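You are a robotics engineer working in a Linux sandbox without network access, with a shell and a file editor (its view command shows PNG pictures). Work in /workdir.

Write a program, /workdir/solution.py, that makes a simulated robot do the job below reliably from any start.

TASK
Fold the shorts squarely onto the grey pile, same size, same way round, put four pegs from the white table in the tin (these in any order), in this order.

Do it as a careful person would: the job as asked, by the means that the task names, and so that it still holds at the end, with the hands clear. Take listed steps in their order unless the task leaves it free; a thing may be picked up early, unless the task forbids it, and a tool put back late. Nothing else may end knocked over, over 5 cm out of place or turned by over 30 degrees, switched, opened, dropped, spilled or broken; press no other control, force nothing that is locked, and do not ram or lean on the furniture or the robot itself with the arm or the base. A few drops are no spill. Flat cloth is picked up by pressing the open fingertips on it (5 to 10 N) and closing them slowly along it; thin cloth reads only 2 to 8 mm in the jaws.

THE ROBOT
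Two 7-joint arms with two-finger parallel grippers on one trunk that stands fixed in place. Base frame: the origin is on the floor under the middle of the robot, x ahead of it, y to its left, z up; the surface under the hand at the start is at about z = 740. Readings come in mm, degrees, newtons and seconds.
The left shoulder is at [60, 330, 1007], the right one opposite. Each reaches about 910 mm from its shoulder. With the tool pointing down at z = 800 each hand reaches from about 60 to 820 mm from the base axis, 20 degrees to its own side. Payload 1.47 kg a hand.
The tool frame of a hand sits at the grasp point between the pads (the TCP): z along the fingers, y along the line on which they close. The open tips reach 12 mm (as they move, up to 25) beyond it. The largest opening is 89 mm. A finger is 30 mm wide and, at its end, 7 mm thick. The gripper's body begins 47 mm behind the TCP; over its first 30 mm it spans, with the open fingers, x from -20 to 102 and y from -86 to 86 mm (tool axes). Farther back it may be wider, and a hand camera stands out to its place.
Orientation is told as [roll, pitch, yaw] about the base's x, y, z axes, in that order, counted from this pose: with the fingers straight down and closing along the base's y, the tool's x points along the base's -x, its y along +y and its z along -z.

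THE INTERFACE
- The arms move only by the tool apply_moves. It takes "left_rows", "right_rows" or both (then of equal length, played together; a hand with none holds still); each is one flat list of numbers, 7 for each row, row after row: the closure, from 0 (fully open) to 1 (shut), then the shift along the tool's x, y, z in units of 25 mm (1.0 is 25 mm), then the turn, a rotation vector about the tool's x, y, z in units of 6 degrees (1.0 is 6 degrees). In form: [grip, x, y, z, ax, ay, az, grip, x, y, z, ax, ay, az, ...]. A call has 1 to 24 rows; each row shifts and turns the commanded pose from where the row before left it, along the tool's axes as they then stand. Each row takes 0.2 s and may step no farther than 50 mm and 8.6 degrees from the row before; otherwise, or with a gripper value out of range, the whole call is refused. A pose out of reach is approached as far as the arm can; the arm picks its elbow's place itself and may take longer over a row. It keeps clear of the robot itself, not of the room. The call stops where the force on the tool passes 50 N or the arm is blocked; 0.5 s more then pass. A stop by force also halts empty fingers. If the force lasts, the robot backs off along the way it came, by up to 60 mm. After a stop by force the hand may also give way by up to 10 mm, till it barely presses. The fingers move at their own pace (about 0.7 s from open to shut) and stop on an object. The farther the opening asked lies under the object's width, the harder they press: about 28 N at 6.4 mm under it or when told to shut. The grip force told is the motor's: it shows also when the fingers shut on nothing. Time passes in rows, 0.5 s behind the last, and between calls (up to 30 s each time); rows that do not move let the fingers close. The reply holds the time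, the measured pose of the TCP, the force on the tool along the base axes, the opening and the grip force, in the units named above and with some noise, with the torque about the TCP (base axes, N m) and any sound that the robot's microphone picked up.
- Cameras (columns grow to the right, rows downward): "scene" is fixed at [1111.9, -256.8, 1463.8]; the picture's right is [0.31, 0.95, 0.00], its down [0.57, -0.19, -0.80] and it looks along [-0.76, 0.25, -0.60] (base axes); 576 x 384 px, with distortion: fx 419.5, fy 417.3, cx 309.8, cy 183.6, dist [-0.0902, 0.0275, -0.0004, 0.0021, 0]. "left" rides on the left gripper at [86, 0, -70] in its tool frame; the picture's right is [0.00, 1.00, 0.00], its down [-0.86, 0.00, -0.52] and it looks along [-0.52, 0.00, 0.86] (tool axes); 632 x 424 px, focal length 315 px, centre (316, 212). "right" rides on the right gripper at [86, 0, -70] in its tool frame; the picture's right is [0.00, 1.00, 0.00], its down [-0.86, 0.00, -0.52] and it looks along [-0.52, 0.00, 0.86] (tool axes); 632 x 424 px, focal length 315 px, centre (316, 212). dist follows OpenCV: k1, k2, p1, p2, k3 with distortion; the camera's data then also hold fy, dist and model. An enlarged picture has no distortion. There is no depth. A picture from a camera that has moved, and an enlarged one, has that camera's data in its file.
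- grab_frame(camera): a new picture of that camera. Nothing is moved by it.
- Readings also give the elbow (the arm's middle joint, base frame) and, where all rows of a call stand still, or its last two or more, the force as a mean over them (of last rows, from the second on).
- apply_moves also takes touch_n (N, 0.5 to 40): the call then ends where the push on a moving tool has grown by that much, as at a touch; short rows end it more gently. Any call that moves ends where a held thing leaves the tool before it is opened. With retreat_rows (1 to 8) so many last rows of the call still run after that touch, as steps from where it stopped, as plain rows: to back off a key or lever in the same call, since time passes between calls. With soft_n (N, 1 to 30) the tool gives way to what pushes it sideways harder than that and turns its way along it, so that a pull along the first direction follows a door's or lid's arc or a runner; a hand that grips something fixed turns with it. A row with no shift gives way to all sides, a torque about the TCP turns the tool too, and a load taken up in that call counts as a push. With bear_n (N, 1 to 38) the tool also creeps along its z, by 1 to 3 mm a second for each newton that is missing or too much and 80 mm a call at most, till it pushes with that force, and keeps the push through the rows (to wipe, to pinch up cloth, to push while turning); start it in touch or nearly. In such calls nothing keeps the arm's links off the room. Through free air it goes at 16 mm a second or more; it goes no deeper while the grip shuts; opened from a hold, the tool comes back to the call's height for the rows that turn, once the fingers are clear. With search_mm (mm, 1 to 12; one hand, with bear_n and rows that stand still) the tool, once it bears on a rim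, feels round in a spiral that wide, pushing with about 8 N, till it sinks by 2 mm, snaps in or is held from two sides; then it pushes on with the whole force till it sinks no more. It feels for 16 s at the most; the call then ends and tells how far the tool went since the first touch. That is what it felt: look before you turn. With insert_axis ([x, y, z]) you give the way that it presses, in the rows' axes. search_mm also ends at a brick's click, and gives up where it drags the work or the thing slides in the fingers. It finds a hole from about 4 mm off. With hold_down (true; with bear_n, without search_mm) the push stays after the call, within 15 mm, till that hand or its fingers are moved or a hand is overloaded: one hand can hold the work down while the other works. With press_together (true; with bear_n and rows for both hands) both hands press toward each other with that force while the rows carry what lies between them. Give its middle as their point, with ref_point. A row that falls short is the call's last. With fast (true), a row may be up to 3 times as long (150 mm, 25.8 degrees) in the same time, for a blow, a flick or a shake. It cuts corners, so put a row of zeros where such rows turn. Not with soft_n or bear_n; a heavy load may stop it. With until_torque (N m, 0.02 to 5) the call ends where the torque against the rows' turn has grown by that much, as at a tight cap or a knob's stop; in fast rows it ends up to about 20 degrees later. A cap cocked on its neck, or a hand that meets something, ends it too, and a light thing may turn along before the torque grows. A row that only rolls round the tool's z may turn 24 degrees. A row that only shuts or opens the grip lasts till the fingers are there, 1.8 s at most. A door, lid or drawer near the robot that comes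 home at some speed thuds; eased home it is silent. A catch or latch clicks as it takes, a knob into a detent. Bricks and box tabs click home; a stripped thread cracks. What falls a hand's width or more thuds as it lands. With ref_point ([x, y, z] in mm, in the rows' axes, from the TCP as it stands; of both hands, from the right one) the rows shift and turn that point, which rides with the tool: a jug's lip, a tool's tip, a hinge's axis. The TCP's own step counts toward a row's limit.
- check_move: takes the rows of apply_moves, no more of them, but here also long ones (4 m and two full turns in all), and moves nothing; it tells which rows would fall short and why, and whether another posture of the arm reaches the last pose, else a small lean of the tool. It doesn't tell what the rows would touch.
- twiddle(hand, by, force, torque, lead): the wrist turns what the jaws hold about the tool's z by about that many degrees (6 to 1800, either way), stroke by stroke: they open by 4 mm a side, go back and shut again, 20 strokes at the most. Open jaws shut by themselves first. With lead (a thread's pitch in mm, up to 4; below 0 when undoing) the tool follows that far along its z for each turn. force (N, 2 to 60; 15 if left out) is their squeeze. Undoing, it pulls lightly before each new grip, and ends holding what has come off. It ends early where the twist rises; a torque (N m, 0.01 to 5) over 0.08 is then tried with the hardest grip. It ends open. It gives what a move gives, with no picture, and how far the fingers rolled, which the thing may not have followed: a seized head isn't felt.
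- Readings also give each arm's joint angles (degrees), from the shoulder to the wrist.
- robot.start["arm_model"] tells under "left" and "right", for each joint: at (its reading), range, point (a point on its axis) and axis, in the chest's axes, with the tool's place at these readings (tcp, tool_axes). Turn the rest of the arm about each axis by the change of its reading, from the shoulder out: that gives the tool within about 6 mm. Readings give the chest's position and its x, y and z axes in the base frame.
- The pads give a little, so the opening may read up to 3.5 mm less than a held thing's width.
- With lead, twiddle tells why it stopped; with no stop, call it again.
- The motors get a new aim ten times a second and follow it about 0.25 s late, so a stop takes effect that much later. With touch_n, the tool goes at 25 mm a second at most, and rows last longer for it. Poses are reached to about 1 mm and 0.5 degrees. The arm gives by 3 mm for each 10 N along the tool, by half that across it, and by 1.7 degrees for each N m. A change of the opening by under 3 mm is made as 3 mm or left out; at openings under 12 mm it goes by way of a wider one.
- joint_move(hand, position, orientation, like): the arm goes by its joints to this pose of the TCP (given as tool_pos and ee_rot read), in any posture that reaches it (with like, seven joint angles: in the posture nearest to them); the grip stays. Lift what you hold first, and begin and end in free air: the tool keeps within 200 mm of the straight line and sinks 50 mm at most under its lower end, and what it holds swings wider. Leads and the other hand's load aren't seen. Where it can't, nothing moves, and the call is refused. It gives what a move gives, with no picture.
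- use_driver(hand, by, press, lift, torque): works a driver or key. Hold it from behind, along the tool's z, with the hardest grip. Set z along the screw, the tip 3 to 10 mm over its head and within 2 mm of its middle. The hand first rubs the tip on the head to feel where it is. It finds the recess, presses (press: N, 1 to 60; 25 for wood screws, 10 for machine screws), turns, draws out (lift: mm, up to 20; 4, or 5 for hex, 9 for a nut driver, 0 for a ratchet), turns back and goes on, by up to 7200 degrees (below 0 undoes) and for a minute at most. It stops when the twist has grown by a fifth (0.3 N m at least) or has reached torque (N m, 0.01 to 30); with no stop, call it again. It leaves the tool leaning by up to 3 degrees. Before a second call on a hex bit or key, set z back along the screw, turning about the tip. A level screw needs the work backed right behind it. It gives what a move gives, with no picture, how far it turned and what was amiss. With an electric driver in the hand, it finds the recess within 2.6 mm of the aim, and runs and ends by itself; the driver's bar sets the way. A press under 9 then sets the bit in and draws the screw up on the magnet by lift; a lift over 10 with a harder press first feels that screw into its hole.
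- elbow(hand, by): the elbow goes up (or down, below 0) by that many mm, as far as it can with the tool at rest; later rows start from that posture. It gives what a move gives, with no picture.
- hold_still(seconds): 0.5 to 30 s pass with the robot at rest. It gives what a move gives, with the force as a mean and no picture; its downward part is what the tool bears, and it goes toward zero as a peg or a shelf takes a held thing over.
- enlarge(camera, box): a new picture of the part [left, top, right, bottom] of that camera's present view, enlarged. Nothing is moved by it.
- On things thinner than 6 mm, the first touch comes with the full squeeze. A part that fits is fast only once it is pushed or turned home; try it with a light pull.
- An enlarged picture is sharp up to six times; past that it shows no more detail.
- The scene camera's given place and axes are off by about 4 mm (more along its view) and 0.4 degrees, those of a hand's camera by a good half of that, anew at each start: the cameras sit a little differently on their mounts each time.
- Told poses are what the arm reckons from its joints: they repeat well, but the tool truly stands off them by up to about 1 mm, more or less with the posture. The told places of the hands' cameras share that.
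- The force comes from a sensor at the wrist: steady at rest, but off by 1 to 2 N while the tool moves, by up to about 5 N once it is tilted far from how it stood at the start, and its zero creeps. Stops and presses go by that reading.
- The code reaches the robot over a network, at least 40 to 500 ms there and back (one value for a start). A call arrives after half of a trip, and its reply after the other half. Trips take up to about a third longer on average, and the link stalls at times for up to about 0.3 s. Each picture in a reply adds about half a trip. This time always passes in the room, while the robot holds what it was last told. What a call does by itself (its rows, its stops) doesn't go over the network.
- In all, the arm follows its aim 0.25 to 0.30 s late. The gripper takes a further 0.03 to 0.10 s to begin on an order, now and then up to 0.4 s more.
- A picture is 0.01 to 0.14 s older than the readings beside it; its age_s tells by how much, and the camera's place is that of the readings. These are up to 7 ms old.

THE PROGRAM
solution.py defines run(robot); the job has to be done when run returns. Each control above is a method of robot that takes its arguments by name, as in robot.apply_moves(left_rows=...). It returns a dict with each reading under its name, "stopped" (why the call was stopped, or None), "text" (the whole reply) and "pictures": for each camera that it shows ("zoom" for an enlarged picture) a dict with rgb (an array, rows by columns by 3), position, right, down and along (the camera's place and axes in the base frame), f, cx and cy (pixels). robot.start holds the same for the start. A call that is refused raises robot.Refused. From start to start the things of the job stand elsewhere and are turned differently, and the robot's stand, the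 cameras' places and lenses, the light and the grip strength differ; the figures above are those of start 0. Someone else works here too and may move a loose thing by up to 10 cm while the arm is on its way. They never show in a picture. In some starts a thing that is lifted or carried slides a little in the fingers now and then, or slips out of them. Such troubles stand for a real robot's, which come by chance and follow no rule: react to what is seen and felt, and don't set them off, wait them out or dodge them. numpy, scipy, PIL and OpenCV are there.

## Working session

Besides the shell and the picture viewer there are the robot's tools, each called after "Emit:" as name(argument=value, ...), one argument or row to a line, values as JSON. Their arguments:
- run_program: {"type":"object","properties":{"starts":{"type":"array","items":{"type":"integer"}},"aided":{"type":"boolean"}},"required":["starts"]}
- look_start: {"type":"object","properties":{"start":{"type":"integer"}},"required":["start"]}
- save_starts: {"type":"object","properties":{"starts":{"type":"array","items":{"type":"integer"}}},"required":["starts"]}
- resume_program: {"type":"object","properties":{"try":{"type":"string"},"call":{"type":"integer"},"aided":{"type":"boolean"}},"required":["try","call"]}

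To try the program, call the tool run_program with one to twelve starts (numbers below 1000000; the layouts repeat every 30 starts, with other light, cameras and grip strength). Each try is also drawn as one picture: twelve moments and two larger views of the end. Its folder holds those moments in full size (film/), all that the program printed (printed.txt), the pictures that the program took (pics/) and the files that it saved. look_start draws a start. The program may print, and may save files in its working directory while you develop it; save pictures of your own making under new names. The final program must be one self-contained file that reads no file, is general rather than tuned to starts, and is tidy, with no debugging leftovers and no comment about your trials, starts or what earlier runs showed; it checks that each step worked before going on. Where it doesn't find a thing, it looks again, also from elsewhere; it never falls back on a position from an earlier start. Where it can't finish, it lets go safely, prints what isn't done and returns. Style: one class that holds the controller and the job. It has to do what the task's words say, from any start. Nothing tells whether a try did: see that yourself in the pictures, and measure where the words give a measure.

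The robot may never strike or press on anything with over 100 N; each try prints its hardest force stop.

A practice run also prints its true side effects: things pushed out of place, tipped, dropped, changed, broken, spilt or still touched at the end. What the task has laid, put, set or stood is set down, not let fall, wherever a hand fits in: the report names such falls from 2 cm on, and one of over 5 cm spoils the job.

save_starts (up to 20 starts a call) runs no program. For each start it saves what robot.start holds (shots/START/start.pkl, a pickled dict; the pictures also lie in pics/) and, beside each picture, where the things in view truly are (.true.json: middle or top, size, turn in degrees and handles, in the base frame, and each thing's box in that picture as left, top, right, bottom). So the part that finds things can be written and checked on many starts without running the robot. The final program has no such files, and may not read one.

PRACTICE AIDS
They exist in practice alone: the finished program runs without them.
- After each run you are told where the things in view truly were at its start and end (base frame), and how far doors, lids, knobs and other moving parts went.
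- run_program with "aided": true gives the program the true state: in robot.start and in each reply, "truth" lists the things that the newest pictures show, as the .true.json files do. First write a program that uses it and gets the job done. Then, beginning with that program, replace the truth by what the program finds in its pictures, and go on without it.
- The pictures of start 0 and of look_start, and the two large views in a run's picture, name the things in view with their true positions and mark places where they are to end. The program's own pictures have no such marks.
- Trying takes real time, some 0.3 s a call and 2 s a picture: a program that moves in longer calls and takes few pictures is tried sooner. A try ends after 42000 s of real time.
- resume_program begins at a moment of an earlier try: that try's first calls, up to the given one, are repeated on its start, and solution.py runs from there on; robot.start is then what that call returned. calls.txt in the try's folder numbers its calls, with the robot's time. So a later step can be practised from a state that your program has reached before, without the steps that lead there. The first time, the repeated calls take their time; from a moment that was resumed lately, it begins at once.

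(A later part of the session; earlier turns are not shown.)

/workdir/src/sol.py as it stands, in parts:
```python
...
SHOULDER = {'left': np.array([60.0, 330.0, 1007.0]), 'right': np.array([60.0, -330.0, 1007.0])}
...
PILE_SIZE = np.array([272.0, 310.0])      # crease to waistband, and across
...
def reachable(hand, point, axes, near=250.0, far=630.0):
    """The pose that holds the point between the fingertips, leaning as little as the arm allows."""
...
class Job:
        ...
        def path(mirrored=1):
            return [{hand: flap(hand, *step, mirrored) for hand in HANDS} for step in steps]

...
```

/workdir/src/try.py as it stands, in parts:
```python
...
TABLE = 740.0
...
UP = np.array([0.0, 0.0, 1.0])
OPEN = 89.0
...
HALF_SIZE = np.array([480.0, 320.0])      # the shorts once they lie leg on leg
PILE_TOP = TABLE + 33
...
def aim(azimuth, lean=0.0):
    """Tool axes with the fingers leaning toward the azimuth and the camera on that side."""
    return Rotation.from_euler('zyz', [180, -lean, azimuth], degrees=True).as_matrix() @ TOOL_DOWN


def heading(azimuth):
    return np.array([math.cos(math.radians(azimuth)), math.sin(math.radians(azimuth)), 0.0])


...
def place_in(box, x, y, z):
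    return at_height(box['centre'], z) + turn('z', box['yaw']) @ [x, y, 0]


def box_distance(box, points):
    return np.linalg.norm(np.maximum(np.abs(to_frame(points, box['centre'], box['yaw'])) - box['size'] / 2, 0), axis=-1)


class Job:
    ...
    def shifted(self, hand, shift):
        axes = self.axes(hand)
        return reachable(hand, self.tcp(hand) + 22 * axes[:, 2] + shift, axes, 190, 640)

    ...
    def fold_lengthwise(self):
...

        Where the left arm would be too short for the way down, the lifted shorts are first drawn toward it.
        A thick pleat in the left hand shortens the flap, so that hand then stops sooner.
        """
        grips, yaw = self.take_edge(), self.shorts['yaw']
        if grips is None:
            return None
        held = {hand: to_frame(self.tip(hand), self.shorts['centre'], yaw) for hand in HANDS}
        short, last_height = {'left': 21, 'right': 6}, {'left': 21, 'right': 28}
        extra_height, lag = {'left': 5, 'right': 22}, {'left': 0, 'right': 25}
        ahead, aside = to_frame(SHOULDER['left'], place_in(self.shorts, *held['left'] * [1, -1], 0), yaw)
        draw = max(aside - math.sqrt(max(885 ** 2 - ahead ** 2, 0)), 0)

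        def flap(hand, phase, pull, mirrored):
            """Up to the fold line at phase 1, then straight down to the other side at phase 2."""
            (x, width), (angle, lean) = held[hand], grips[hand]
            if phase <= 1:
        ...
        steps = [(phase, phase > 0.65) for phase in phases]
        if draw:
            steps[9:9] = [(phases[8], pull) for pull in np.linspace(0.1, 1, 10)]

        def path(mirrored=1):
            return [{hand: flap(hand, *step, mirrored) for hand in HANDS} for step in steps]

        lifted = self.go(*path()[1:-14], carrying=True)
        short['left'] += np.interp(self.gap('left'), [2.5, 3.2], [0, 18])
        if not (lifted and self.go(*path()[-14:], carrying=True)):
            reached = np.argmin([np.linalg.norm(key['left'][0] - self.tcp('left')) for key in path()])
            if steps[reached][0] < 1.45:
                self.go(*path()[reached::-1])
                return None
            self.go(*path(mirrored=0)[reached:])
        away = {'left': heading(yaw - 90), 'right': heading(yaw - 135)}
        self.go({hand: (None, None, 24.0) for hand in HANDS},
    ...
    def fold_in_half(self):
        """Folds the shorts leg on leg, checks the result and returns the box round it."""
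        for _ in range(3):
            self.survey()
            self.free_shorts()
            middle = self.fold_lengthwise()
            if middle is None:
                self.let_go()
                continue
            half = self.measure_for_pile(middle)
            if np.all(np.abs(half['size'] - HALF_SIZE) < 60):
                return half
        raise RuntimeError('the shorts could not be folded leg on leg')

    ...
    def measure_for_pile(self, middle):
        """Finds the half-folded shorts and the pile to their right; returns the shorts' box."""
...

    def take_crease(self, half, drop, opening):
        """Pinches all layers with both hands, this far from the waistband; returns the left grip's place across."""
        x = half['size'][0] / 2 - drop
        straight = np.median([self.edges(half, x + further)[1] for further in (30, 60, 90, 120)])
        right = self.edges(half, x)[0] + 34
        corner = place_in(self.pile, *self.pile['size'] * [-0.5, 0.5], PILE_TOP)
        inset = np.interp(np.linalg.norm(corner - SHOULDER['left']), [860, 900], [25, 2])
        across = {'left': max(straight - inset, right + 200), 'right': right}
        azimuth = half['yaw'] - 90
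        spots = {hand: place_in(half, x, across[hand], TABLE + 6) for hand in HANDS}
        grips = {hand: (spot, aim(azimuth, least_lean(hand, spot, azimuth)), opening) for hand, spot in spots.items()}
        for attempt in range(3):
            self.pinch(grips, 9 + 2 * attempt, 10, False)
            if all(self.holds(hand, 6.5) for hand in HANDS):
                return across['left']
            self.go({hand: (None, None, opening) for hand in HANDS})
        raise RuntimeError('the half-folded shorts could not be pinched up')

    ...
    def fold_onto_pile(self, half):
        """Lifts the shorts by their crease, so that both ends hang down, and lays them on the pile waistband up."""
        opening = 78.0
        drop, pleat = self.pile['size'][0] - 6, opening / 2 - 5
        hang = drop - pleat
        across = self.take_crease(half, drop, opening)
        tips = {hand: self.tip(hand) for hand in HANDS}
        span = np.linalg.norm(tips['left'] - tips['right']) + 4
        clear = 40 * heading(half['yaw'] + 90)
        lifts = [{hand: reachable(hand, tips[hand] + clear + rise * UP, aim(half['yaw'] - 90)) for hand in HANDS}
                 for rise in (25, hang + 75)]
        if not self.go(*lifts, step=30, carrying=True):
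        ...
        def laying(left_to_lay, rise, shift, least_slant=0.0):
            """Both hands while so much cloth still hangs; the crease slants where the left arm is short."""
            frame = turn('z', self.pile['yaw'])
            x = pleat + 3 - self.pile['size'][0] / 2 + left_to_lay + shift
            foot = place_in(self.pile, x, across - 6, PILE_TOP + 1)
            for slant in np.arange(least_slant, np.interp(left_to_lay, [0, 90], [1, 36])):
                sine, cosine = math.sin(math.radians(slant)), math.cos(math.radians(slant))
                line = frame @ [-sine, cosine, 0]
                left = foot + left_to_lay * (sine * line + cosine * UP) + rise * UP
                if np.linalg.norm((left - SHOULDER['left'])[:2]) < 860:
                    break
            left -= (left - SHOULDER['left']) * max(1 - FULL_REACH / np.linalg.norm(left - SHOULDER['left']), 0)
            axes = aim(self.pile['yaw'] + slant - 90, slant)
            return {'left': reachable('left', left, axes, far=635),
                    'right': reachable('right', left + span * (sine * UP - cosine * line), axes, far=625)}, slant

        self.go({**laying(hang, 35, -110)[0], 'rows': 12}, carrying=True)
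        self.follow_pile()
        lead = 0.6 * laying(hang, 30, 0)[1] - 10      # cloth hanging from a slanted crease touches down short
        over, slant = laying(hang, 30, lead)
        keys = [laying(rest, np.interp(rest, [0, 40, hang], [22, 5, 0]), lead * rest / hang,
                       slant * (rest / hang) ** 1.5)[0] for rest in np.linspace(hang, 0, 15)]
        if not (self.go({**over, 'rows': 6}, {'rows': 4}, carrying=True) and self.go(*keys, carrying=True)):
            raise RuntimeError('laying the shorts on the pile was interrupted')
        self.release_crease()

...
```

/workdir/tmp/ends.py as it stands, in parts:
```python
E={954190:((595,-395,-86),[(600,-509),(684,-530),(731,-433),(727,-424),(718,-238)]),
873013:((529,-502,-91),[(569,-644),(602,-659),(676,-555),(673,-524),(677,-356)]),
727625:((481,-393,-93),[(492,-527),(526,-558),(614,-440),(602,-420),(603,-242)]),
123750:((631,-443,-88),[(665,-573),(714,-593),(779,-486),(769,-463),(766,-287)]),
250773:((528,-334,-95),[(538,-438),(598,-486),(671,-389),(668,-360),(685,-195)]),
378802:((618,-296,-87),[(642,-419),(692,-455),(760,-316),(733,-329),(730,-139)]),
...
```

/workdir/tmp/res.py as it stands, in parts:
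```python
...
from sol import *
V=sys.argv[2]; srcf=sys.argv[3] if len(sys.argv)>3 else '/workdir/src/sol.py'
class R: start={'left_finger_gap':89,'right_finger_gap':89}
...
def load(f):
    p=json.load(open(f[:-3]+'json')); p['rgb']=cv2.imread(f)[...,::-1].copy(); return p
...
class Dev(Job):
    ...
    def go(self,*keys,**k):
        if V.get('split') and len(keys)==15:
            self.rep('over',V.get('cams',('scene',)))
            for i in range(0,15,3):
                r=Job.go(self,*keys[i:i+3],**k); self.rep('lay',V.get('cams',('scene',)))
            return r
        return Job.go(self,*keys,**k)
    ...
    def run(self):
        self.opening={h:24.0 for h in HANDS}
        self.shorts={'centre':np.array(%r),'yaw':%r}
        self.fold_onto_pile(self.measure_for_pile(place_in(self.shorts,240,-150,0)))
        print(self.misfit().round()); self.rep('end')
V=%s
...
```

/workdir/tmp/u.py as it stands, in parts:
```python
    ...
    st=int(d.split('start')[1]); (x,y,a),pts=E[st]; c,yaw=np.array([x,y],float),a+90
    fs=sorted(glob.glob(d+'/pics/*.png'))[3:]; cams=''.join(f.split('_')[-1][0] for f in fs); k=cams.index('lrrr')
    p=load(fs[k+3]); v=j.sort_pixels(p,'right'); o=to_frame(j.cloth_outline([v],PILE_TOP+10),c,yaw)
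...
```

View /workdir/tmp/b.png

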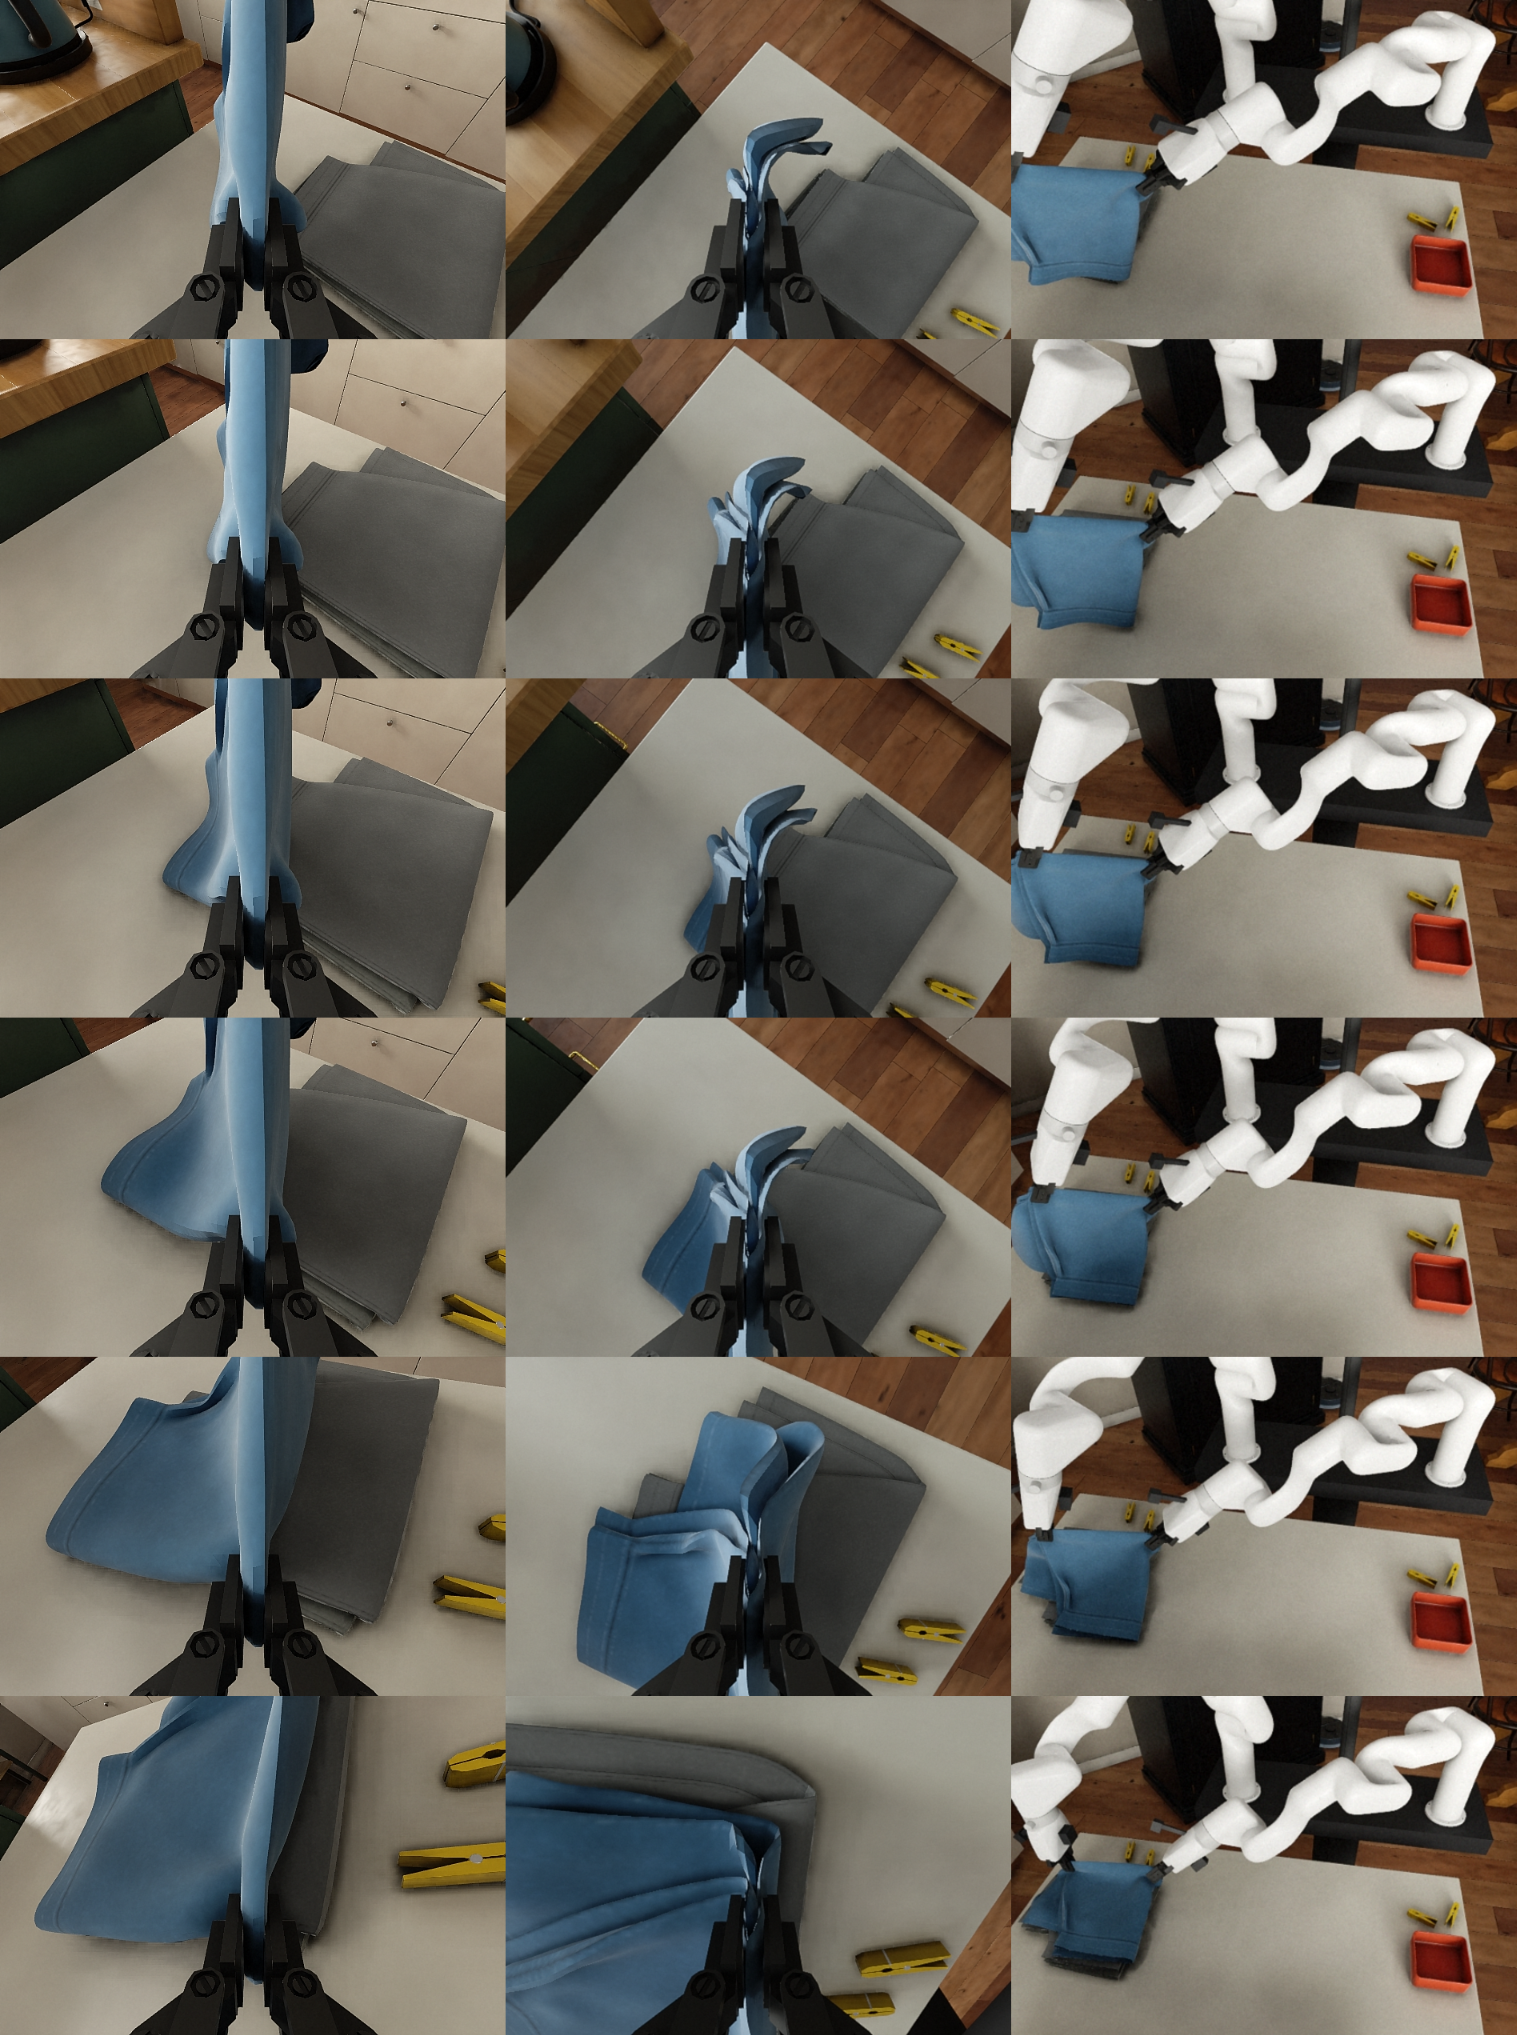

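```bash
cd /workdir && python - <<'E'
s=open('src/sol.py').read()
s=s.replace("drop, pleat = self.pile['size'][0] - 6, opening / 2 - 5","drop, pleat = self.pile['size'][0] - 9, opening / 2 - 5")
s=s.replace("x = pleat + 3 - self.pile['size'][0] / 2 + left_to_lay + shift","x = pleat + 5 - self.pile['size'][0] / 2 + left_to_lay + shift")
s=s.replace("foot = place_in(self.pile, x, across - 6, PILE_TOP + 1)","foot = place_in(self.pile, x, across - 8, PILE_TOP + 1)")
s=s.replace("{'left': 21, 'right': 6}, {'left': 21, 'right': 28}","{'left': 18, 'right': 6}, {'left': 21, 'right': 28}")
s=s.replace("[2.5, 3.2], [0, 18])","[2.5, 3.2], [0, 21])")
open('src/sol_v11.py','w').write(s)
s=s.replace("np.interp(left_to_lay, [0, 90], [1, 36])","np.interp(left_to_lay, [0, 90, 180], [1, 36, V.get('cap',36)])")
s=s.replace("lead = 0.6 * laying(hang, 30, 0)[1] - 10 ","lead = V.get('lead',0.6) * laying(hang, 30, 0)[1] - 10 ")
s=s.replace("[:2]) < 860:","[:2]) < V.get('far',860):")
s=s.replace("line = frame @ [-sine, cosine, 0]","line = frame @ heading(90 + min(slant,V.get('yawcap',90)))")
s=s.replace("axes = aim(self.pile['yaw'] + slant - 90, slant)","axes = aim(self.pile['yaw'] + min(slant,V.get('yawcap',90)) - 90, slant)")
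s=s.replace("np.interp(rest, [0, 40, hang], [22, 5, 0])","np.interp(rest, [0, 40, hang], [22, 5, V.get('rise',0)])")
open('src/try.py','w').write(s)
E
python tmp/res.py runs/050_start723655 "dict(split=1,cap=50,yawcap=35,lead=0.3,rise=15)" src/try.py
```

```text
resume at 34
```

Emit:
resume_program(
  try="050_start723655",
  call=34,
  aided=true,
)

```text
start 723655: the program ran to its end; ended at 126 s after 35 calls; force stops 0; side effects: none; picture: runs/052_start723655/film.png
truly, at the start (base frame, mm): blue shorts middle [613.0, -130.0, 742.0], its own corners (two of the hem, then the upper outer ends) [[375.0, 188.0, 745.0], [375.0, -447.0, 745.0], [855.0, -328.0, 746.0], [854.0, 65.0, 750.0]], the middle of its top edge [855.0, -130.0, 742.0], 100% lying open; peg middle [487.0, 227.0, 748.0], turned 67.0 degrees; peg tin top [610.0, 227.0, 744.0], turned -90.0 degrees; peg middle [391.0, -579.0, 748.0], turned -165.0 degrees; peg middle [399.0, 251.0, 748.0], turned -19.0 degrees; peg middle [414.0, -508.0, 748.0], turned 10.0 degrees; tin middle [610.0, 227.0, 763.0], turned -90.0 degrees; folded grey shorts middle [623.0, -601.0, 764.0], turned -88.0 degrees; folded grey shorts middle [629.0, -595.0, 748.0], turned -90.0 degrees
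truly, at the end (base frame, mm): blue shorts middle [595.0, -561.0, 781.0], its own corners (two of the hem, then the upper outer ends) [[622.0, -724.0, 774.0], [662.0, -719.0, 773.0], [751.0, -610.0, 777.0], [735.0, -604.0, 794.0]], the middle of its top edge [733.0, -416.0, 779.0], 31% lying open; peg middle [487.0, 227.0, 748.0], turned 67.0 degrees; peg tin top [613.0, 254.0, 744.0], turned -90.0 degrees; peg middle [391.0, -579.0, 748.0], turned -165.0 degrees; peg middle [465.0, 304.0, 748.0], turned -22.0 degrees; peg middle [414.0, -508.0, 748.0], turned 10.0 degrees; folded grey shorts middle [623.0, -601.0, 764.0], turned -88.0 degrees; folded grey shorts middle [629.0, -595.0, 748.0], turned -90.0 degrees; tin middle [613.0, 254.0, 762.0], turned -90.0 degrees
carried top 1162.0 [[663, -601, 996], [694, -628, 982], [747, -556, 890], [760, -532, 911]] [656.0, -423.0, 799.0] [9.6, 7.5]
over top 1159.0 [[695, -486, 996], [696, -526, 980], [860, -519, 913], [872, -480, 932]] [771.0, -420.0, 783.0] [9.6, 7.5]
lay top 1121.0 [[674, -494, 957], [666, -542, 945], [809, -573, 876], [833, -535, 891]] [772.0, -430.0, 752.0] [9.6, 7.5]
lay top 1082.0 [[667, -578, 916], [688, -623, 902], [817, -581, 828], [823, -547, 844]] [774.0, -426.0, 746.0] [9.3, 7.5]
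lay top 1034.0 [[647, -603, 862], [669, -660, 847], [778, -612, 771], [780, -588, 788]] [776.0, -422.0, 752.0] [8.7, 7.5]
lay top 945.0 [[621, -722, 781], [662, -719, 773], [774, -610, 775], [762, -590, 795]] [767.0, -414.0, 765.0] [8.7, 7.5]
lay top 835.0 [[621, -724, 773], [662, -719, 773], [751, -610, 777], [735, -603, 795]] [733.0, -416.0, 783.0] [8.7, 7.5]
[ 21. -17. -10.  25.]
end top 800.0 [[622, -724, 774], [662, -719, 773], [751, -610, 777], [735, -604, 794]] [733.0, -416.0, 779.0] [88.7, 88.7]
```

```bash
cd /workdir && python tmp/w.py 051 052 && grep -v '  T ' runs/052_start723655/log.txt | cut -c1-200 | sed -n 4,22p
```

```text
051_start723655 n,r,f,l [ 13. -28.  -9.  26.] size [ 4. -2.] top 799.0 [[5, -119], [60, -123], [130, -5], [114, 1]] [116. 186.]
052_start723655 n,r,f,l [ 16. -23. -11.  23.] size [5. 0.] top 800.0 [[-5, -123], [35, -119], [128, -13], [112, -7]] [116. 181.]
[3] measure_for_pile t=81.3  | l [625,-244,1070] f=[0,-1,0] gap=88.7 q=[29,44,26,53,-3,47,-44] | r [653,-562,1073] f=[0,0,1] gap=88.4 q=[-5,31,-14,58,-14,86,74]
[4] measure_for_pile pic left
[5] measure_for_pile pic right
   = find_pile {'centre': [625.0, -599.1], 'yaw': 1.6, 'size': [272.0, 310.0]}
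   = measure_for_pile {'centre': [618.4, -161.5], 'yaw': 1.6, 'size': [482.2, 325.0]}
[6] fold_onto_pile>take_crease>pinch t=84.6  | l [592,-30,782] f=[0,0,0] gap=78.0 q=[23,45,16,81,-13,56,-47] | r [601,-253,782] f=[0,0,0] gap=78.0 q=[9,26,-1,110,1,44,96]
[7] fold_onto_pile>take_crease>pinch t=85.7  | l [592,-30,749] f=[0,0,0] gap=78.0 q=[23,48,15,80,-14,54,-47] | r [599,-254,749] f=[0,1,0] gap=77.7 q=[9,30,-1,111,1,39,95]
[8] fold_onto_pile>take_crease>pinch t=87.2  | l [593,-30,737] f=[-1,1,4] gap=78.3 q=[23,49,15,80,-14,52,-47] | r [599,-254,736] f=[-1,0,3] gap=78.0 q=[9,31,-1,111,2,38,95]
[9] fold_onto_pile>take_crease>pinch t=92.2  | l [595,-32,746] f=[2,-1,9] gap=10.7 q=[24,48,15,80,-14,52,-46] | r [602,-253,745] f=[0,1,9] gap=8.1 q=[9,30,-1,110,2,39,95]
   = take_crease 131.8
[10] fold_onto_pile t=95.4  | l [595,9,1039] f=[0,-1,-1] gap=9.9 q=[21,36,18,52,-10,93,-53] | r [600,-213,1040] f=[0,0,-1] gap=8.1 q=[14,16,-2,81,0,84,100]
[11] fold_onto_pile t=98.5  | l [560,-362,985] f=[1,-2,0] gap=9.6 q=[50,55,10,47,-12,35,6] | r [667,-505,1116] f=[0,2,-3] gap=7.5 q=[1,10,-11,87,-27,59,54]
[12] fold_onto_pile>follow_pile>rep pic scene
[13] fold_onto_pile>follow_pile>follow_pile pic right
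   = find_pile {'centre': [629.0, -597.1], 'yaw': 1.3, 'size': [272.0, 310.0]}
[14] fold_onto_pile t=101.8  | l [652,-328,943] f=[2,-2,3] gap=9.6 q=[41,63,14,47,-10,20,-4] | r [740,-446,1112] f=[0,1,-5] gap=7.5 q=[10,19,-11,81,-43,55,72]
[15] fold_onto_pile>rep pic scene
[16] fold_onto_pile t=103.2  | l [633,-348,903] f=[2,-3,3] gap=9.6 q=[44,66,11,47,-11,16,0] | r [718,-464,1075] f=[0,2,-5] gap=7.5 q=[10,14,-13,94,-49,48,78]
[17] fold_onto_pile>rep pic scene
```

View /workdir/tmp/a.png

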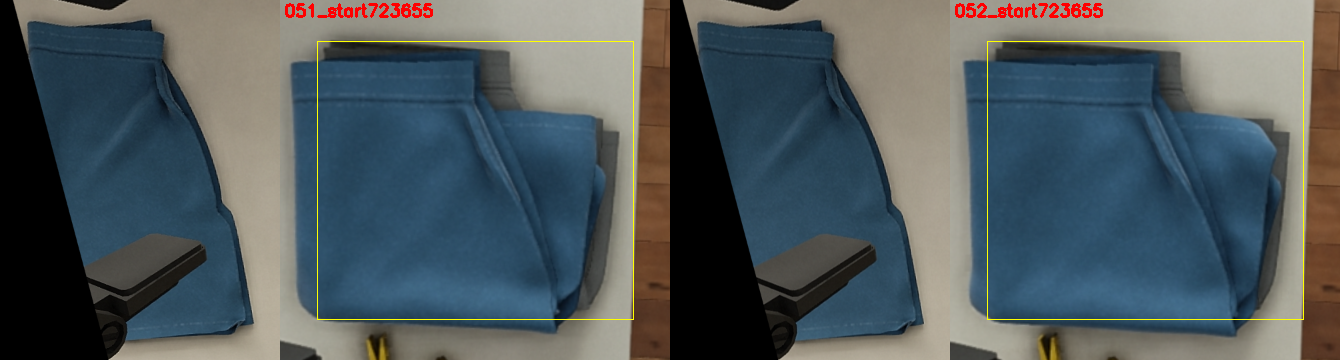

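```bash
cd /workdir && python - <<'E'
import sys; sys.path[:0]=['src','tmp']
from sol import *
from ends import E
R=[]
for st,((x,y,a),_) in E.items():
    p={'centre':np.array([x,y],float),'yaw':a+90,'size':PILE_SIZE}
    c=place_in(p,*PILE_SIZE*[-.5,.5],PILE_TOP); f=place_in(p,*PILE_SIZE*[.5,.5],PILE_TOP)
    R.append((round(np.linalg.norm(c-SHOULDER['left'])),round(np.linalg.norm(f-SHOULDER['left'])),st%30,x,y,a))
for r in sorted(R)[-12:]: print(r)
E
python - <<'E'
import json,glob
f=glob.glob('/workdir/shots/25/**/*scene*.true.json',recursive=True)[0]
T=json.load(open(f)); T=T if isinstance(T,list) else T.get('things',T)
for t in T:
    if 'grey' in t['name']: print(t)
E
```

```text
(751, 929, 29, 634, -388, -88)
(772, 927, 7, 571, -456, -88)
(777, 946, 18, 593, -451, -90)
(779, 931, 19, 594, -449, -86)
(786, 981, 26, 631, -437, -95)
(787, 929, 23, 537, -493, -88)
(788, 974, 11, 678, -402, -89)
(789, 941, 13, 529, -502, -91)
(792, 961, 0, 631, -443, -88)
(806, 984, 16, 645, -452, -90)
(811, 964, 17, 574, -502, -89)
(918, 1063, 25, 623, -601, -88)
```

```bash
cd /workdir && python - <<'E'
s=open('src/sol_v11.py').read()
s=s.replace('''            if np.all(np.abs(half['size'] - HALF_SIZE) < 60):
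                return half
''','''            if np.all(np.abs(half['size'] - HALF_SIZE) < 60):
                return self.measure_for_pile(middle) if self.nudge_pile(half) else half
''')
s=s.replace('''    def take_crease(self, half, drop, opening):''','''    def pile_distance(self):
        """From the left shoulder to the corner of the pile where that hand will end."""
        return np.linalg.norm(place_in(self.pile, *self.pile['size'] * [-0.5, 0.5], PILE_TOP) - SHOULDER['left'])

    def nudge_pile(self, half):
        """Pushes a pile that lies at the very end of the left arm's reach up to 35 mm toward that arm."""
        way = min(self.pile_distance() - 880, box_distance(self.pile, half['outline']).min() - 10, 35)
        if way < 10:
            return False
        touching = place_in(self.pile, -12, -160, TABLE + 18)
        push, axes = heading(self.pile['yaw'] + 90), aim(self.pile['yaw'] - 95)
        before, after = touching - 20 * push, touching + way * push
        self.go({'right': (before + 100 * UP, axes, OPEN)}, {'right': (before + 40 * UP,)})
        if self.go({'right': (before,)}, step=5, touch_n=5):
            self.go({'right': (after,)}, step=5, touch_n=15)
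        self.go({'right': self.shifted('right', -15 * push)}, {'right': self.shifted('right', 110 * UP - 15 * push)})
        return True

    def take_crease(self, half, drop, opening):''')
s=s.replace('''        corner = place_in(self.pile, *self.pile['size'] * [-0.5, 0.5], PILE_TOP)
        inset = np.interp(np.linalg.norm(corner - SHOULDER['left']), [860, 900], [25, 2])
''','''        inset = np.interp(self.pile_distance(), [860, 900], [25, 2])
''')
open('src/sol_v11.py','w').write(s)
s=s.replace("np.interp(left_to_lay, [0, 90], [1, 36])","np.interp(left_to_lay, [0, 90, 180], [1, 36, V.get('cap',36)])")
s=s.replace("lead = 0.6 * laying(hang, 30, 0)[1] - 10 ","lead = V.get('lead',0.6) * laying(hang, 30, 0)[1] - 10 ")
s=s.replace("[:2]) < 860:","[:2]) < V.get('far',860):")
s=s.replace("line = frame @ [-sine, cosine, 0]","line = frame @ heading(90 + min(slant,V.get('yawcap',90)))")
s=s.replace("axes = aim(self.pile['yaw'] + slant - 90, slant)","axes = aim(self.pile['yaw'] + min(slant,V.get('yawcap',90)) - 90, slant)")
s=s.replace("np.interp(rest, [0, 40, hang], [22, 5, 0])","np.interp(rest, [0, 40, hang], [22, 5, V.get('rise',0)])")
s=s.replace("[860, 900], [25, 2])","V.get('inset',[860, 900]), [25, 2])")
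open('src/try.py','w').write(s)
r=open('tmp/res.py').read()
r=r.replace("        self.fold_onto_pile(self.measure_for_pile(place_in(self.shorts,240,-150,0)))\n","""        middle=place_in(self.shorts,240,V.get('draw',0)-150,0); half=self.measure_for_pile(middle)
        self.fold_onto_pile(self.measure_for_pile(middle) if self.nudge_pile(half) else half)
""")
open('tmp/res.py','w').write(r)
E
python tmp/res.py runs/050_start723655 "dict(draw=120)" src/try.py
```

```text
resume at 34
```

Emit:
resume_program(
  try="050_start723655",
  call=34,
  aided=true,
)

```text
start 723655: the program ran to its end; ended at 138 s after 33 calls; force stops 0; side effects: none; picture: runs/053_start723655/film.png
truly, at the start (base frame, mm): blue shorts middle [613.0, -130.0, 742.0], its own corners (two of the hem, then the upper outer ends) [[375.0, 188.0, 745.0], [375.0, -447.0, 745.0], [855.0, -328.0, 746.0], [854.0, 65.0, 750.0]], the middle of its top edge [855.0, -130.0, 742.0], 100% lying open; peg middle [487.0, 227.0, 748.0], turned 67.0 degrees; peg tin top [610.0, 227.0, 744.0], turned -90.0 degrees; peg middle [391.0, -579.0, 748.0], turned -165.0 degrees; peg middle [399.0, 251.0, 748.0], turned -19.0 degrees; peg middle [414.0, -508.0, 748.0], turned 10.0 degrees; tin middle [610.0, 227.0, 763.0], turned -90.0 degrees; folded grey shorts middle [623.0, -601.0, 764.0], turned -88.0 degrees; folded grey shorts middle [629.0, -595.0, 748.0], turned -90.0 degrees
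truly, at the end (base frame, mm): blue shorts middle [611.0, -538.0, 782.0], its own corners (two of the hem, then the upper outer ends) [[692.0, -699.0, 765.0], [708.0, -706.0, 770.0], [766.0, -580.0, 774.0], [752.0, -578.0, 794.0]], the middle of its top edge [739.0, -388.0, 785.0], 31% lying open; peg middle [487.0, 227.0, 748.0], turned 67.0 degrees; peg tin top [613.0, 254.0, 744.0], turned -90.0 degrees; peg middle [391.0, -579.0, 748.0], turned -165.0 degrees; peg middle [465.0, 304.0, 748.0], turned -22.0 degrees; peg middle [414.0, -508.0, 748.0], turned 10.0 degrees; folded grey shorts middle [622.0, -557.0, 764.0], turned -87.0 degrees; folded grey shorts middle [626.0, -557.0, 748.0], turned -89.0 degrees; tin middle [613.0, 254.0, 762.0], turned -90.0 degrees
[-2. -5.  2. 10.]
end top 799.0 [[692, -699, 765], [708, -706, 770], [766, -580, 774], [752, -578, 794]] [739.0, -388.0, 785.0] [88.7, 88.7]
```

```bash
cd /workdir && python tmp/w.py 053 && grep -v '  T [spt]' runs/053_start723655/log.txt | cut -c1-200 | sed -n 4,42p
```

```text
053_start723655 n,r,f,l [-8. -8.  2.  6.] size [-5. -2.] top 799.0 [[62, -145], [78, -153], [143, -31], [129, -28]] [126. 163.]
[3] measure_for_pile t=82.8  | l [625,-122,1072] f=[0,0,0] gap=88.7 q=[19,38,26,54,1,68,-51] | r [653,-561,1073] f=[0,0,1] gap=88.4 q=[-5,31,-14,57,-14,86,74]
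[4] measure_for_pile pic left
      T folded [623.0, -601.0, 764.0] -88.0 0
      T folded [629.0, -595.0, 748.0] -90.0 0
[5] measure_for_pile pic right
      T folded [623.0, -601.0, 764.0] -88.0 0
      T folded [629.0, -595.0, 748.0] -90.0 0
   = find_pile {'centre': [625.0, -599.1], 'yaw': 1.8, 'size': [272.0, 310.0]}
   = measure_for_pile {'centre': [614.7, -160.7], 'yaw': 2.0, 'size': [485.7, 320.6]}
[6] nudge_pile t=86.1  | r [619,-779,772] f=[0,0,0] gap=88.4 q=[-36,68,-8,40,8,73,52]
[7] nudge_pile t=88.5  | r [618,-779,733] f=[0,0,0] gap=88.4 q=[-36,70,-8,42,8,69,52]
[8] nudge_pile t=91.3  | r [617,-726,734] f=[0,-3,1] gap=88.7 q=[-30,58,-8,65,8,58,54]
[9] nudge_pile t=93.6  | r [618,-739,842] f=[0,0,0] gap=88.4 q=[-32,53,-9,54,8,73,54]
[10] measure_for_pile JM t=95.2  | r [653,-561,1073] f=[0,0,1] gap=88.4 q=[-3,31,-17,58,-12,85,73]
[11] measure_for_pile JM t=96.0  | l [624,-122,1072] f=[0,0,0] gap=88.7 q=[19,38,26,54,1,68,-51]
[12] measure_for_pile t=97.7  | l [625,-121,1072] f=[0,0,0] gap=88.7 q=[19,38,26,54,1,68,-51] | r [653,-561,1073] f=[0,-1,0] gap=88.4 q=[-3,31,-17,58,-12,85,73]
[13] measure_for_pile pic left
      T folded [622.0, -557.0, 764.0] -87.0 0
      T folded [626.0, -557.0, 748.0] -89.0 0
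[14] measure_for_pile pic right
      T folded [622.0, -557.0, 764.0] -87.0 0
      T folded [626.0, -557.0, 748.0] -89.0 0
   = find_pile {'centre': [625.0, -557.1], 'yaw': 3.3, 'size': [272.0, 310.0]}
   = measure_for_pile {'centre': [614.8, -160.6], 'yaw': 2.1, 'size': [485.7, 320.9]}
[15] fold_onto_pile>take_crease>pinch t=101.5  | l [589,-17,780] f=[0,0,0] gap=78.0 q=[21,43,16,84,-13,55,-47] | r [597,-254,782] f=[0,0,0] gap=78.0 q=[12,26,-4,111,2,44,94]
[16] fold_onto_pile>take_crease>pinch t=102.6  | l [590,-16,751] f=[0,-1,0] gap=78.0 q=[22,46,15,84,-14,52,-47] | r [599,-255,750] f=[0,0,0] gap=78.0 q=[11,30,-4,111,4,40,93]
[17] fold_onto_pile>take_crease>pinch t=104.1  | l [590,-17,737] f=[0,1,3] gap=78.3 q=[22,47,15,84,-14,50,-46] | r [599,-255,736] f=[-1,0,3] gap=78.0 q=[11,31,-4,111,4,38,93]
[18] fold_onto_pile>take_crease>pinch t=108.9  | l [592,-17,746] f=[1,-1,9] gap=9.6 q=[22,46,15,85,-14,50,-47] | r [601,-253,745] f=[2,2,8] gap=8.4 q=[12,30,-4,111,4,38,93]
   = take_crease 145.5
[19] fold_onto_pile t=112.1  | l [591,21,1040] f=[0,-1,-1] gap=9.3 q=[20,33,18,56,-10,93,-53] | r [600,-214,1040] f=[0,1,-1] gap=8.4 q=[16,16,-5,81,1,84,99]
[20] fold_onto_pile t=115.2  | l [598,-334,1010] f=[3,-5,1] gap=8.7 q=[44,55,15,45,-9,37,-10] | r [694,-526,1105] f=[-1,4,-3] gap=8.1 q=[-3,30,-13,57,-12,78,50]
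[21] fold_onto_pile>follow_pile>follow_pile pic right
      T folded [622.0, -557.0, 764.0] -87.0 0
      T folded [626.0, -557.0, 748.0] -89.0 0
   = find_pile {'centre': [628.0, -554.1], 'yaw': 2.7, 'size': [272.0, 310.0]}
[22] fold_onto_pile t=118.2  | l [676,-304,982] f=[3,-4,2] gap=8.7 q=[41,59,10,47,-9,21,-3] | r [796,-456,1118] f=[-2,3,-4] gap=8.1 q=[4,34,-13,56,-20,60,52]
[23] fold_onto_pile t=122.9  | l [520,-419,786] f=[2,-10,0] gap=8.7 q=[54,77,8,46,-23,6,-13] | r [538,-663,796] f=[0,10,0] gap=8.1 q=[-24,31,-13,100,9,49,45]
[24] fold_onto_pile>release_crease t=125.8  | l [492,-417,862] f=[0,0,0] gap=32.5 q=[56,61,5,61,-23,7,-9] | r [506,-669,875] f=[0,0,0] gap=31.6 q=[-24,21,-15,102,7,58,45]
[25] fold_onto_pile>release_crease t=127.4  | l [512,-412,794] f=[0,0,0] gap=9.9 q=[54,75,12,42,-20,21,-18] | r [528,-664,801] f=[0,0,0] gap=9.6 q=[-24,30,-14,102,9,50,46]
```

View /workdir/tmp/a.png

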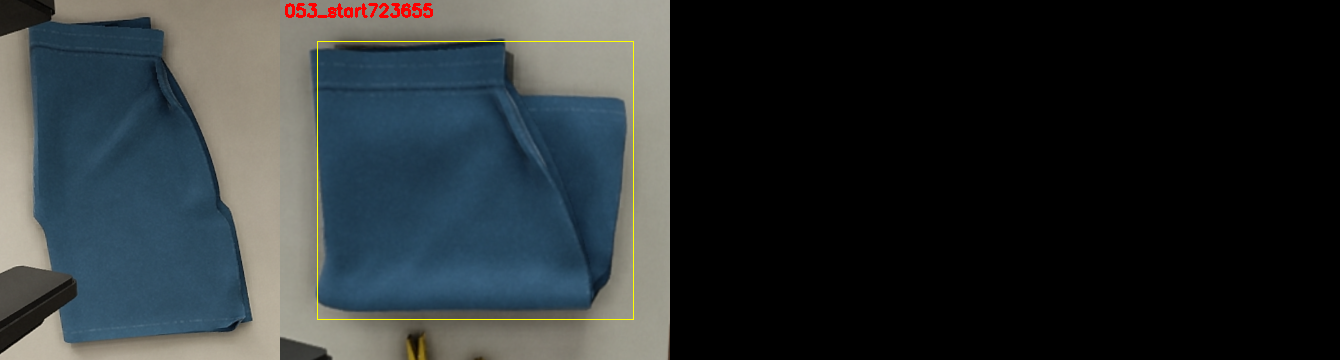

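```bash
cd /workdir && python - <<'E'
s=open('src/sol_v11.py').read()
a=s.index('    def nudge_pile'); b=s.index('    def take_crease')
s=s[:a]+'''    def nudge_pile(self, half):
        """Pushes a pile that lies at the very end of the left arm's reach up to 32 mm toward that arm."""
        way = min(self.pile_distance() - 880, box_distance(self.pile, half['outline']).min() - 10, 32)
        if way < 10:
            return False

        def pushed(by, rise=0.0):
            point = place_in(self.pile, -12, by - 169, TABLE - 4 + rise)
            return {'right': (*reachable('right', point, aim(self.pile['yaw'] - 95)), OPEN)}

        self.go(pushed(-15, 100), pushed(-15, 40))
        if self.go(pushed(-15), step=5, touch_n=5):
            self.go(pushed(way), step=5, touch_n=15)
        back = 15 * heading(self.pile['yaw'] - 90)
        self.go(*[{'right': self.shifted('right', back + rise * UP)} for rise in (0, 110)])
        return True

'''+s[b:]
open('src/sol_v11.py','w').write(s)
E
cp src/sol_v11.py src/sol.py && cp src/sol.py solution.py && diff src/sol_v10.py src/sol.py; python -m pyflakes solution.py; awk 'length>120' solution.py; python -c "
import random
r=random.SystemRandom()
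print([r.randrange(10,33000)*30+25 for _ in range(2)],[r.randrange(1000,1000000) for _ in range(10)])"
```

```text
554c554
<         short, last_height = {'left': 21, 'right': 6}, {'left': 21, 'right': 28}
---
>         short, last_height = {'left': 18, 'right': 6}, {'left': 21, 'right': 28}
589c589
<         short['left'] += np.interp(self.gap('left'), [2.5, 3.2], [0, 18])
---
>         short['left'] += np.interp(self.gap('left'), [2.5, 3.2], [0, 21])
613c613
<                 return half
---
>                 return self.measure_for_pile(middle) if self.nudge_pile(half) else half
633a634,654
>     def pile_distance(self):
>         """From the left shoulder to the corner of the pile where that hand will end."""
>         return np.linalg.norm(place_in(self.pile, *self.pile['size'] * [-0.5, 0.5], PILE_TOP) - SHOULDER['left'])
> 
>     def nudge_pile(self, half):
>         """Pushes a pile that lies at the very end of the left arm's reach up to 32 mm toward that arm."""
>         way = min(self.pile_distance() - 880, box_distance(self.pile, half['outline']).min() - 10, 32)
>         if way < 10:
>             return False
> 
>         def pushed(by, rise=0.0):
>             point = place_in(self.pile, -12, by - 169, TABLE - 4 + rise)
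>             return {'right': (*reachable('right', point, aim(self.pile['yaw'] - 95)), OPEN)}
> 
>         self.go(pushed(-15, 100), pushed(-15, 40))
>         if self.go(pushed(-15), step=5, touch_n=5):
>             self.go(pushed(way), step=5, touch_n=15)
>         back = 15 * heading(self.pile['yaw'] - 90)
>         self.go(*[{'right': self.shifted('right', back + rise * UP)} for rise in (0, 110)])
>         return True
> 
639,640c660
<         corner = place_in(self.pile, *self.pile['size'] * [-0.5, 0.5], PILE_TOP)
<         inset = np.interp(np.linalg.norm(corner - SHOULDER['left']), [860, 900], [25, 2])
---
>         inset = np.interp(self.pile_distance(), [860, 900], [25, 2])
663c683
<         drop, pleat = self.pile['size'][0] - 6, opening / 2 - 5
---
>         drop, pleat = self.pile['size'][0] - 9, opening / 2 - 5
677,678c697,698
<             x = pleat + 3 - self.pile['size'][0] / 2 + left_to_lay + shift
<             foot = place_in(self.pile, x, across - 6, PILE_TOP + 1)
---
>             x = pleat + 5 - self.pile['size'][0] / 2 + left_to_lay + shift
>             foot = place_in(self.pile, x, across - 8, PILE_TOP + 1)
[747925, 777055] [856282, 927452, 513848, 361541, 412547, 754134, 589193, 612343, 707453, 240458]
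python3.13: No module named pyflakes
```

Emit:
run_program(
  starts=[747925,777055],
)

```text
start 747925: the program ran to its end; ended at 293 s after 159 calls; force stops 0; side effects: none; picture: runs/054_start747925/film.png
truly, at the start (base frame, mm): blue shorts middle [613.0, -130.0, 742.0], its own corners (two of the hem, then the upper outer ends) [[375.0, 188.0, 745.0], [375.0, -447.0, 745.0], [855.0, -328.0, 746.0], [854.0, 65.0, 750.0]], the middle of its top edge [855.0, -130.0, 742.0], 100% lying open; peg middle [487.0, 227.0, 748.0], turned 67.0 degrees; peg tin top [610.0, 227.0, 744.0], turned -90.0 degrees; peg middle [391.0, -579.0, 748.0], turned -165.0 degrees; peg middle [399.0, 251.0, 748.0], turned -19.0 degrees; peg middle [414.0, -508.0, 748.0], turned 10.0 degrees; tin middle [610.0, 227.0, 763.0], turned -90.0 degrees
truly, at the end (base frame, mm): blue shorts middle [613.0, -553.0, 781.0], its own corners (two of the hem, then the upper outer ends) [[666.0, -718.0, 773.0], [709.0, -710.0, 767.0], [769.0, -611.0, 775.0], [763.0, -590.0, 793.0]], the middle of its top edge [754.0, -413.0, 778.0], 32% lying open; peg middle [590.0, 257.0, 768.0], turned -91.0 degrees; peg tin top [613.0, 257.0, 744.0], turned -90.0 degrees; peg middle [629.0, 258.0, 768.0], turned 91.0 degrees; peg middle [614.0, 274.0, 752.0], turned 0.0 degrees; peg middle [613.0, 236.0, 752.0], turned 0.0 degrees; tin middle [613.0, 257.0, 762.0], turned -90.0 degrees; folded grey shorts middle [622.0, -571.0, 764.0], turned -87.0 degrees; folded grey shorts middle [627.0, -569.0, 748.0], turned -89.0 degrees

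start 777055: the program ran to its end; ended at 326 s after 158 calls; force stops 0; side effects: none; picture: runs/054_start777055/film.png
truly, at the start (base frame, mm): blue shorts middle [613.0, -130.0, 742.0], its own corners (two of the hem, then the upper outer ends) [[375.0, 188.0, 745.0], [375.0, -447.0, 745.0], [855.0, -328.0, 746.0], [854.0, 65.0, 750.0]], the middle of its top edge [855.0, -130.0, 742.0], 100% lying open; peg middle [487.0, 227.0, 748.0], turned 67.0 degrees; peg tin top [610.0, 227.0, 744.0], turned -90.0 degrees; peg middle [391.0, -579.0, 748.0], turned -165.0 degrees; peg middle [399.0, 251.0, 748.0], turned -19.0 degrees; peg middle [414.0, -508.0, 748.0], turned 10.0 degrees; tin middle [610.0, 227.0, 763.0], turned -90.0 degrees
truly, at the end (base frame, mm): blue shorts middle [608.0, -544.0, 782.0], its own corners (two of the hem, then the upper outer ends) [[697.0, -704.0, 764.0], [723.0, -699.0, 764.0], [749.0, -589.0, 775.0], [747.0, -577.0, 796.0]], the middle of its top edge [723.0, -394.0, 776.0], 30% lying open; peg middle [594.0, 260.0, 768.0], turned -90.0 degrees; peg tin top [612.0, 257.0, 744.0], turned -90.0 degrees; peg middle [632.0, 260.0, 768.0], turned 90.0 degrees; peg middle [612.0, 276.0, 752.0], turned 0.0 degrees; peg middle [612.0, 239.0, 752.0], turned 0.0 degrees; tin middle [612.0, 257.0, 762.0], turned -90.0 degrees; folded grey shorts middle [622.0, -569.0, 764.0], turned -87.0 degrees; folded grey shorts middle [627.0, -569.0, 748.0], turned -89.0 degrees
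```

```bash
cd /workdir && cat >> tmp/ends.py <<'E'
E.update({747925:((622,-571,-87),[(666,-718),(709,-710),(769,-611),(763,-590),(754,-413)]),
777055:((622,-569,-87),[(697,-704),(723,-699),(749,-589),(747,-577),(723,-394)])})
E
sed -i "s/k=cams.index('lrrr')/k=cams.index('lrrr')/" tmp/u.py; python tmp/u.py 054; cat runs/054_*/printed.txt
```

```text
747925  L25 outline n,r,f,l [-9 -6  6 -3] size [-3. -9.] true corners r,f,l [-9  6 -8] [[36, -149], [80, -143], [145, -48], [140, -26], [140, 151]]
777055  L25 outline n,r,f,l [  0 -17 -11  12] size [-11.  -4.] true corners r,f,l [-20 -13  11] [[68, -139], [94, -135], [126, -27], [124, -15], [110, 169]]
```

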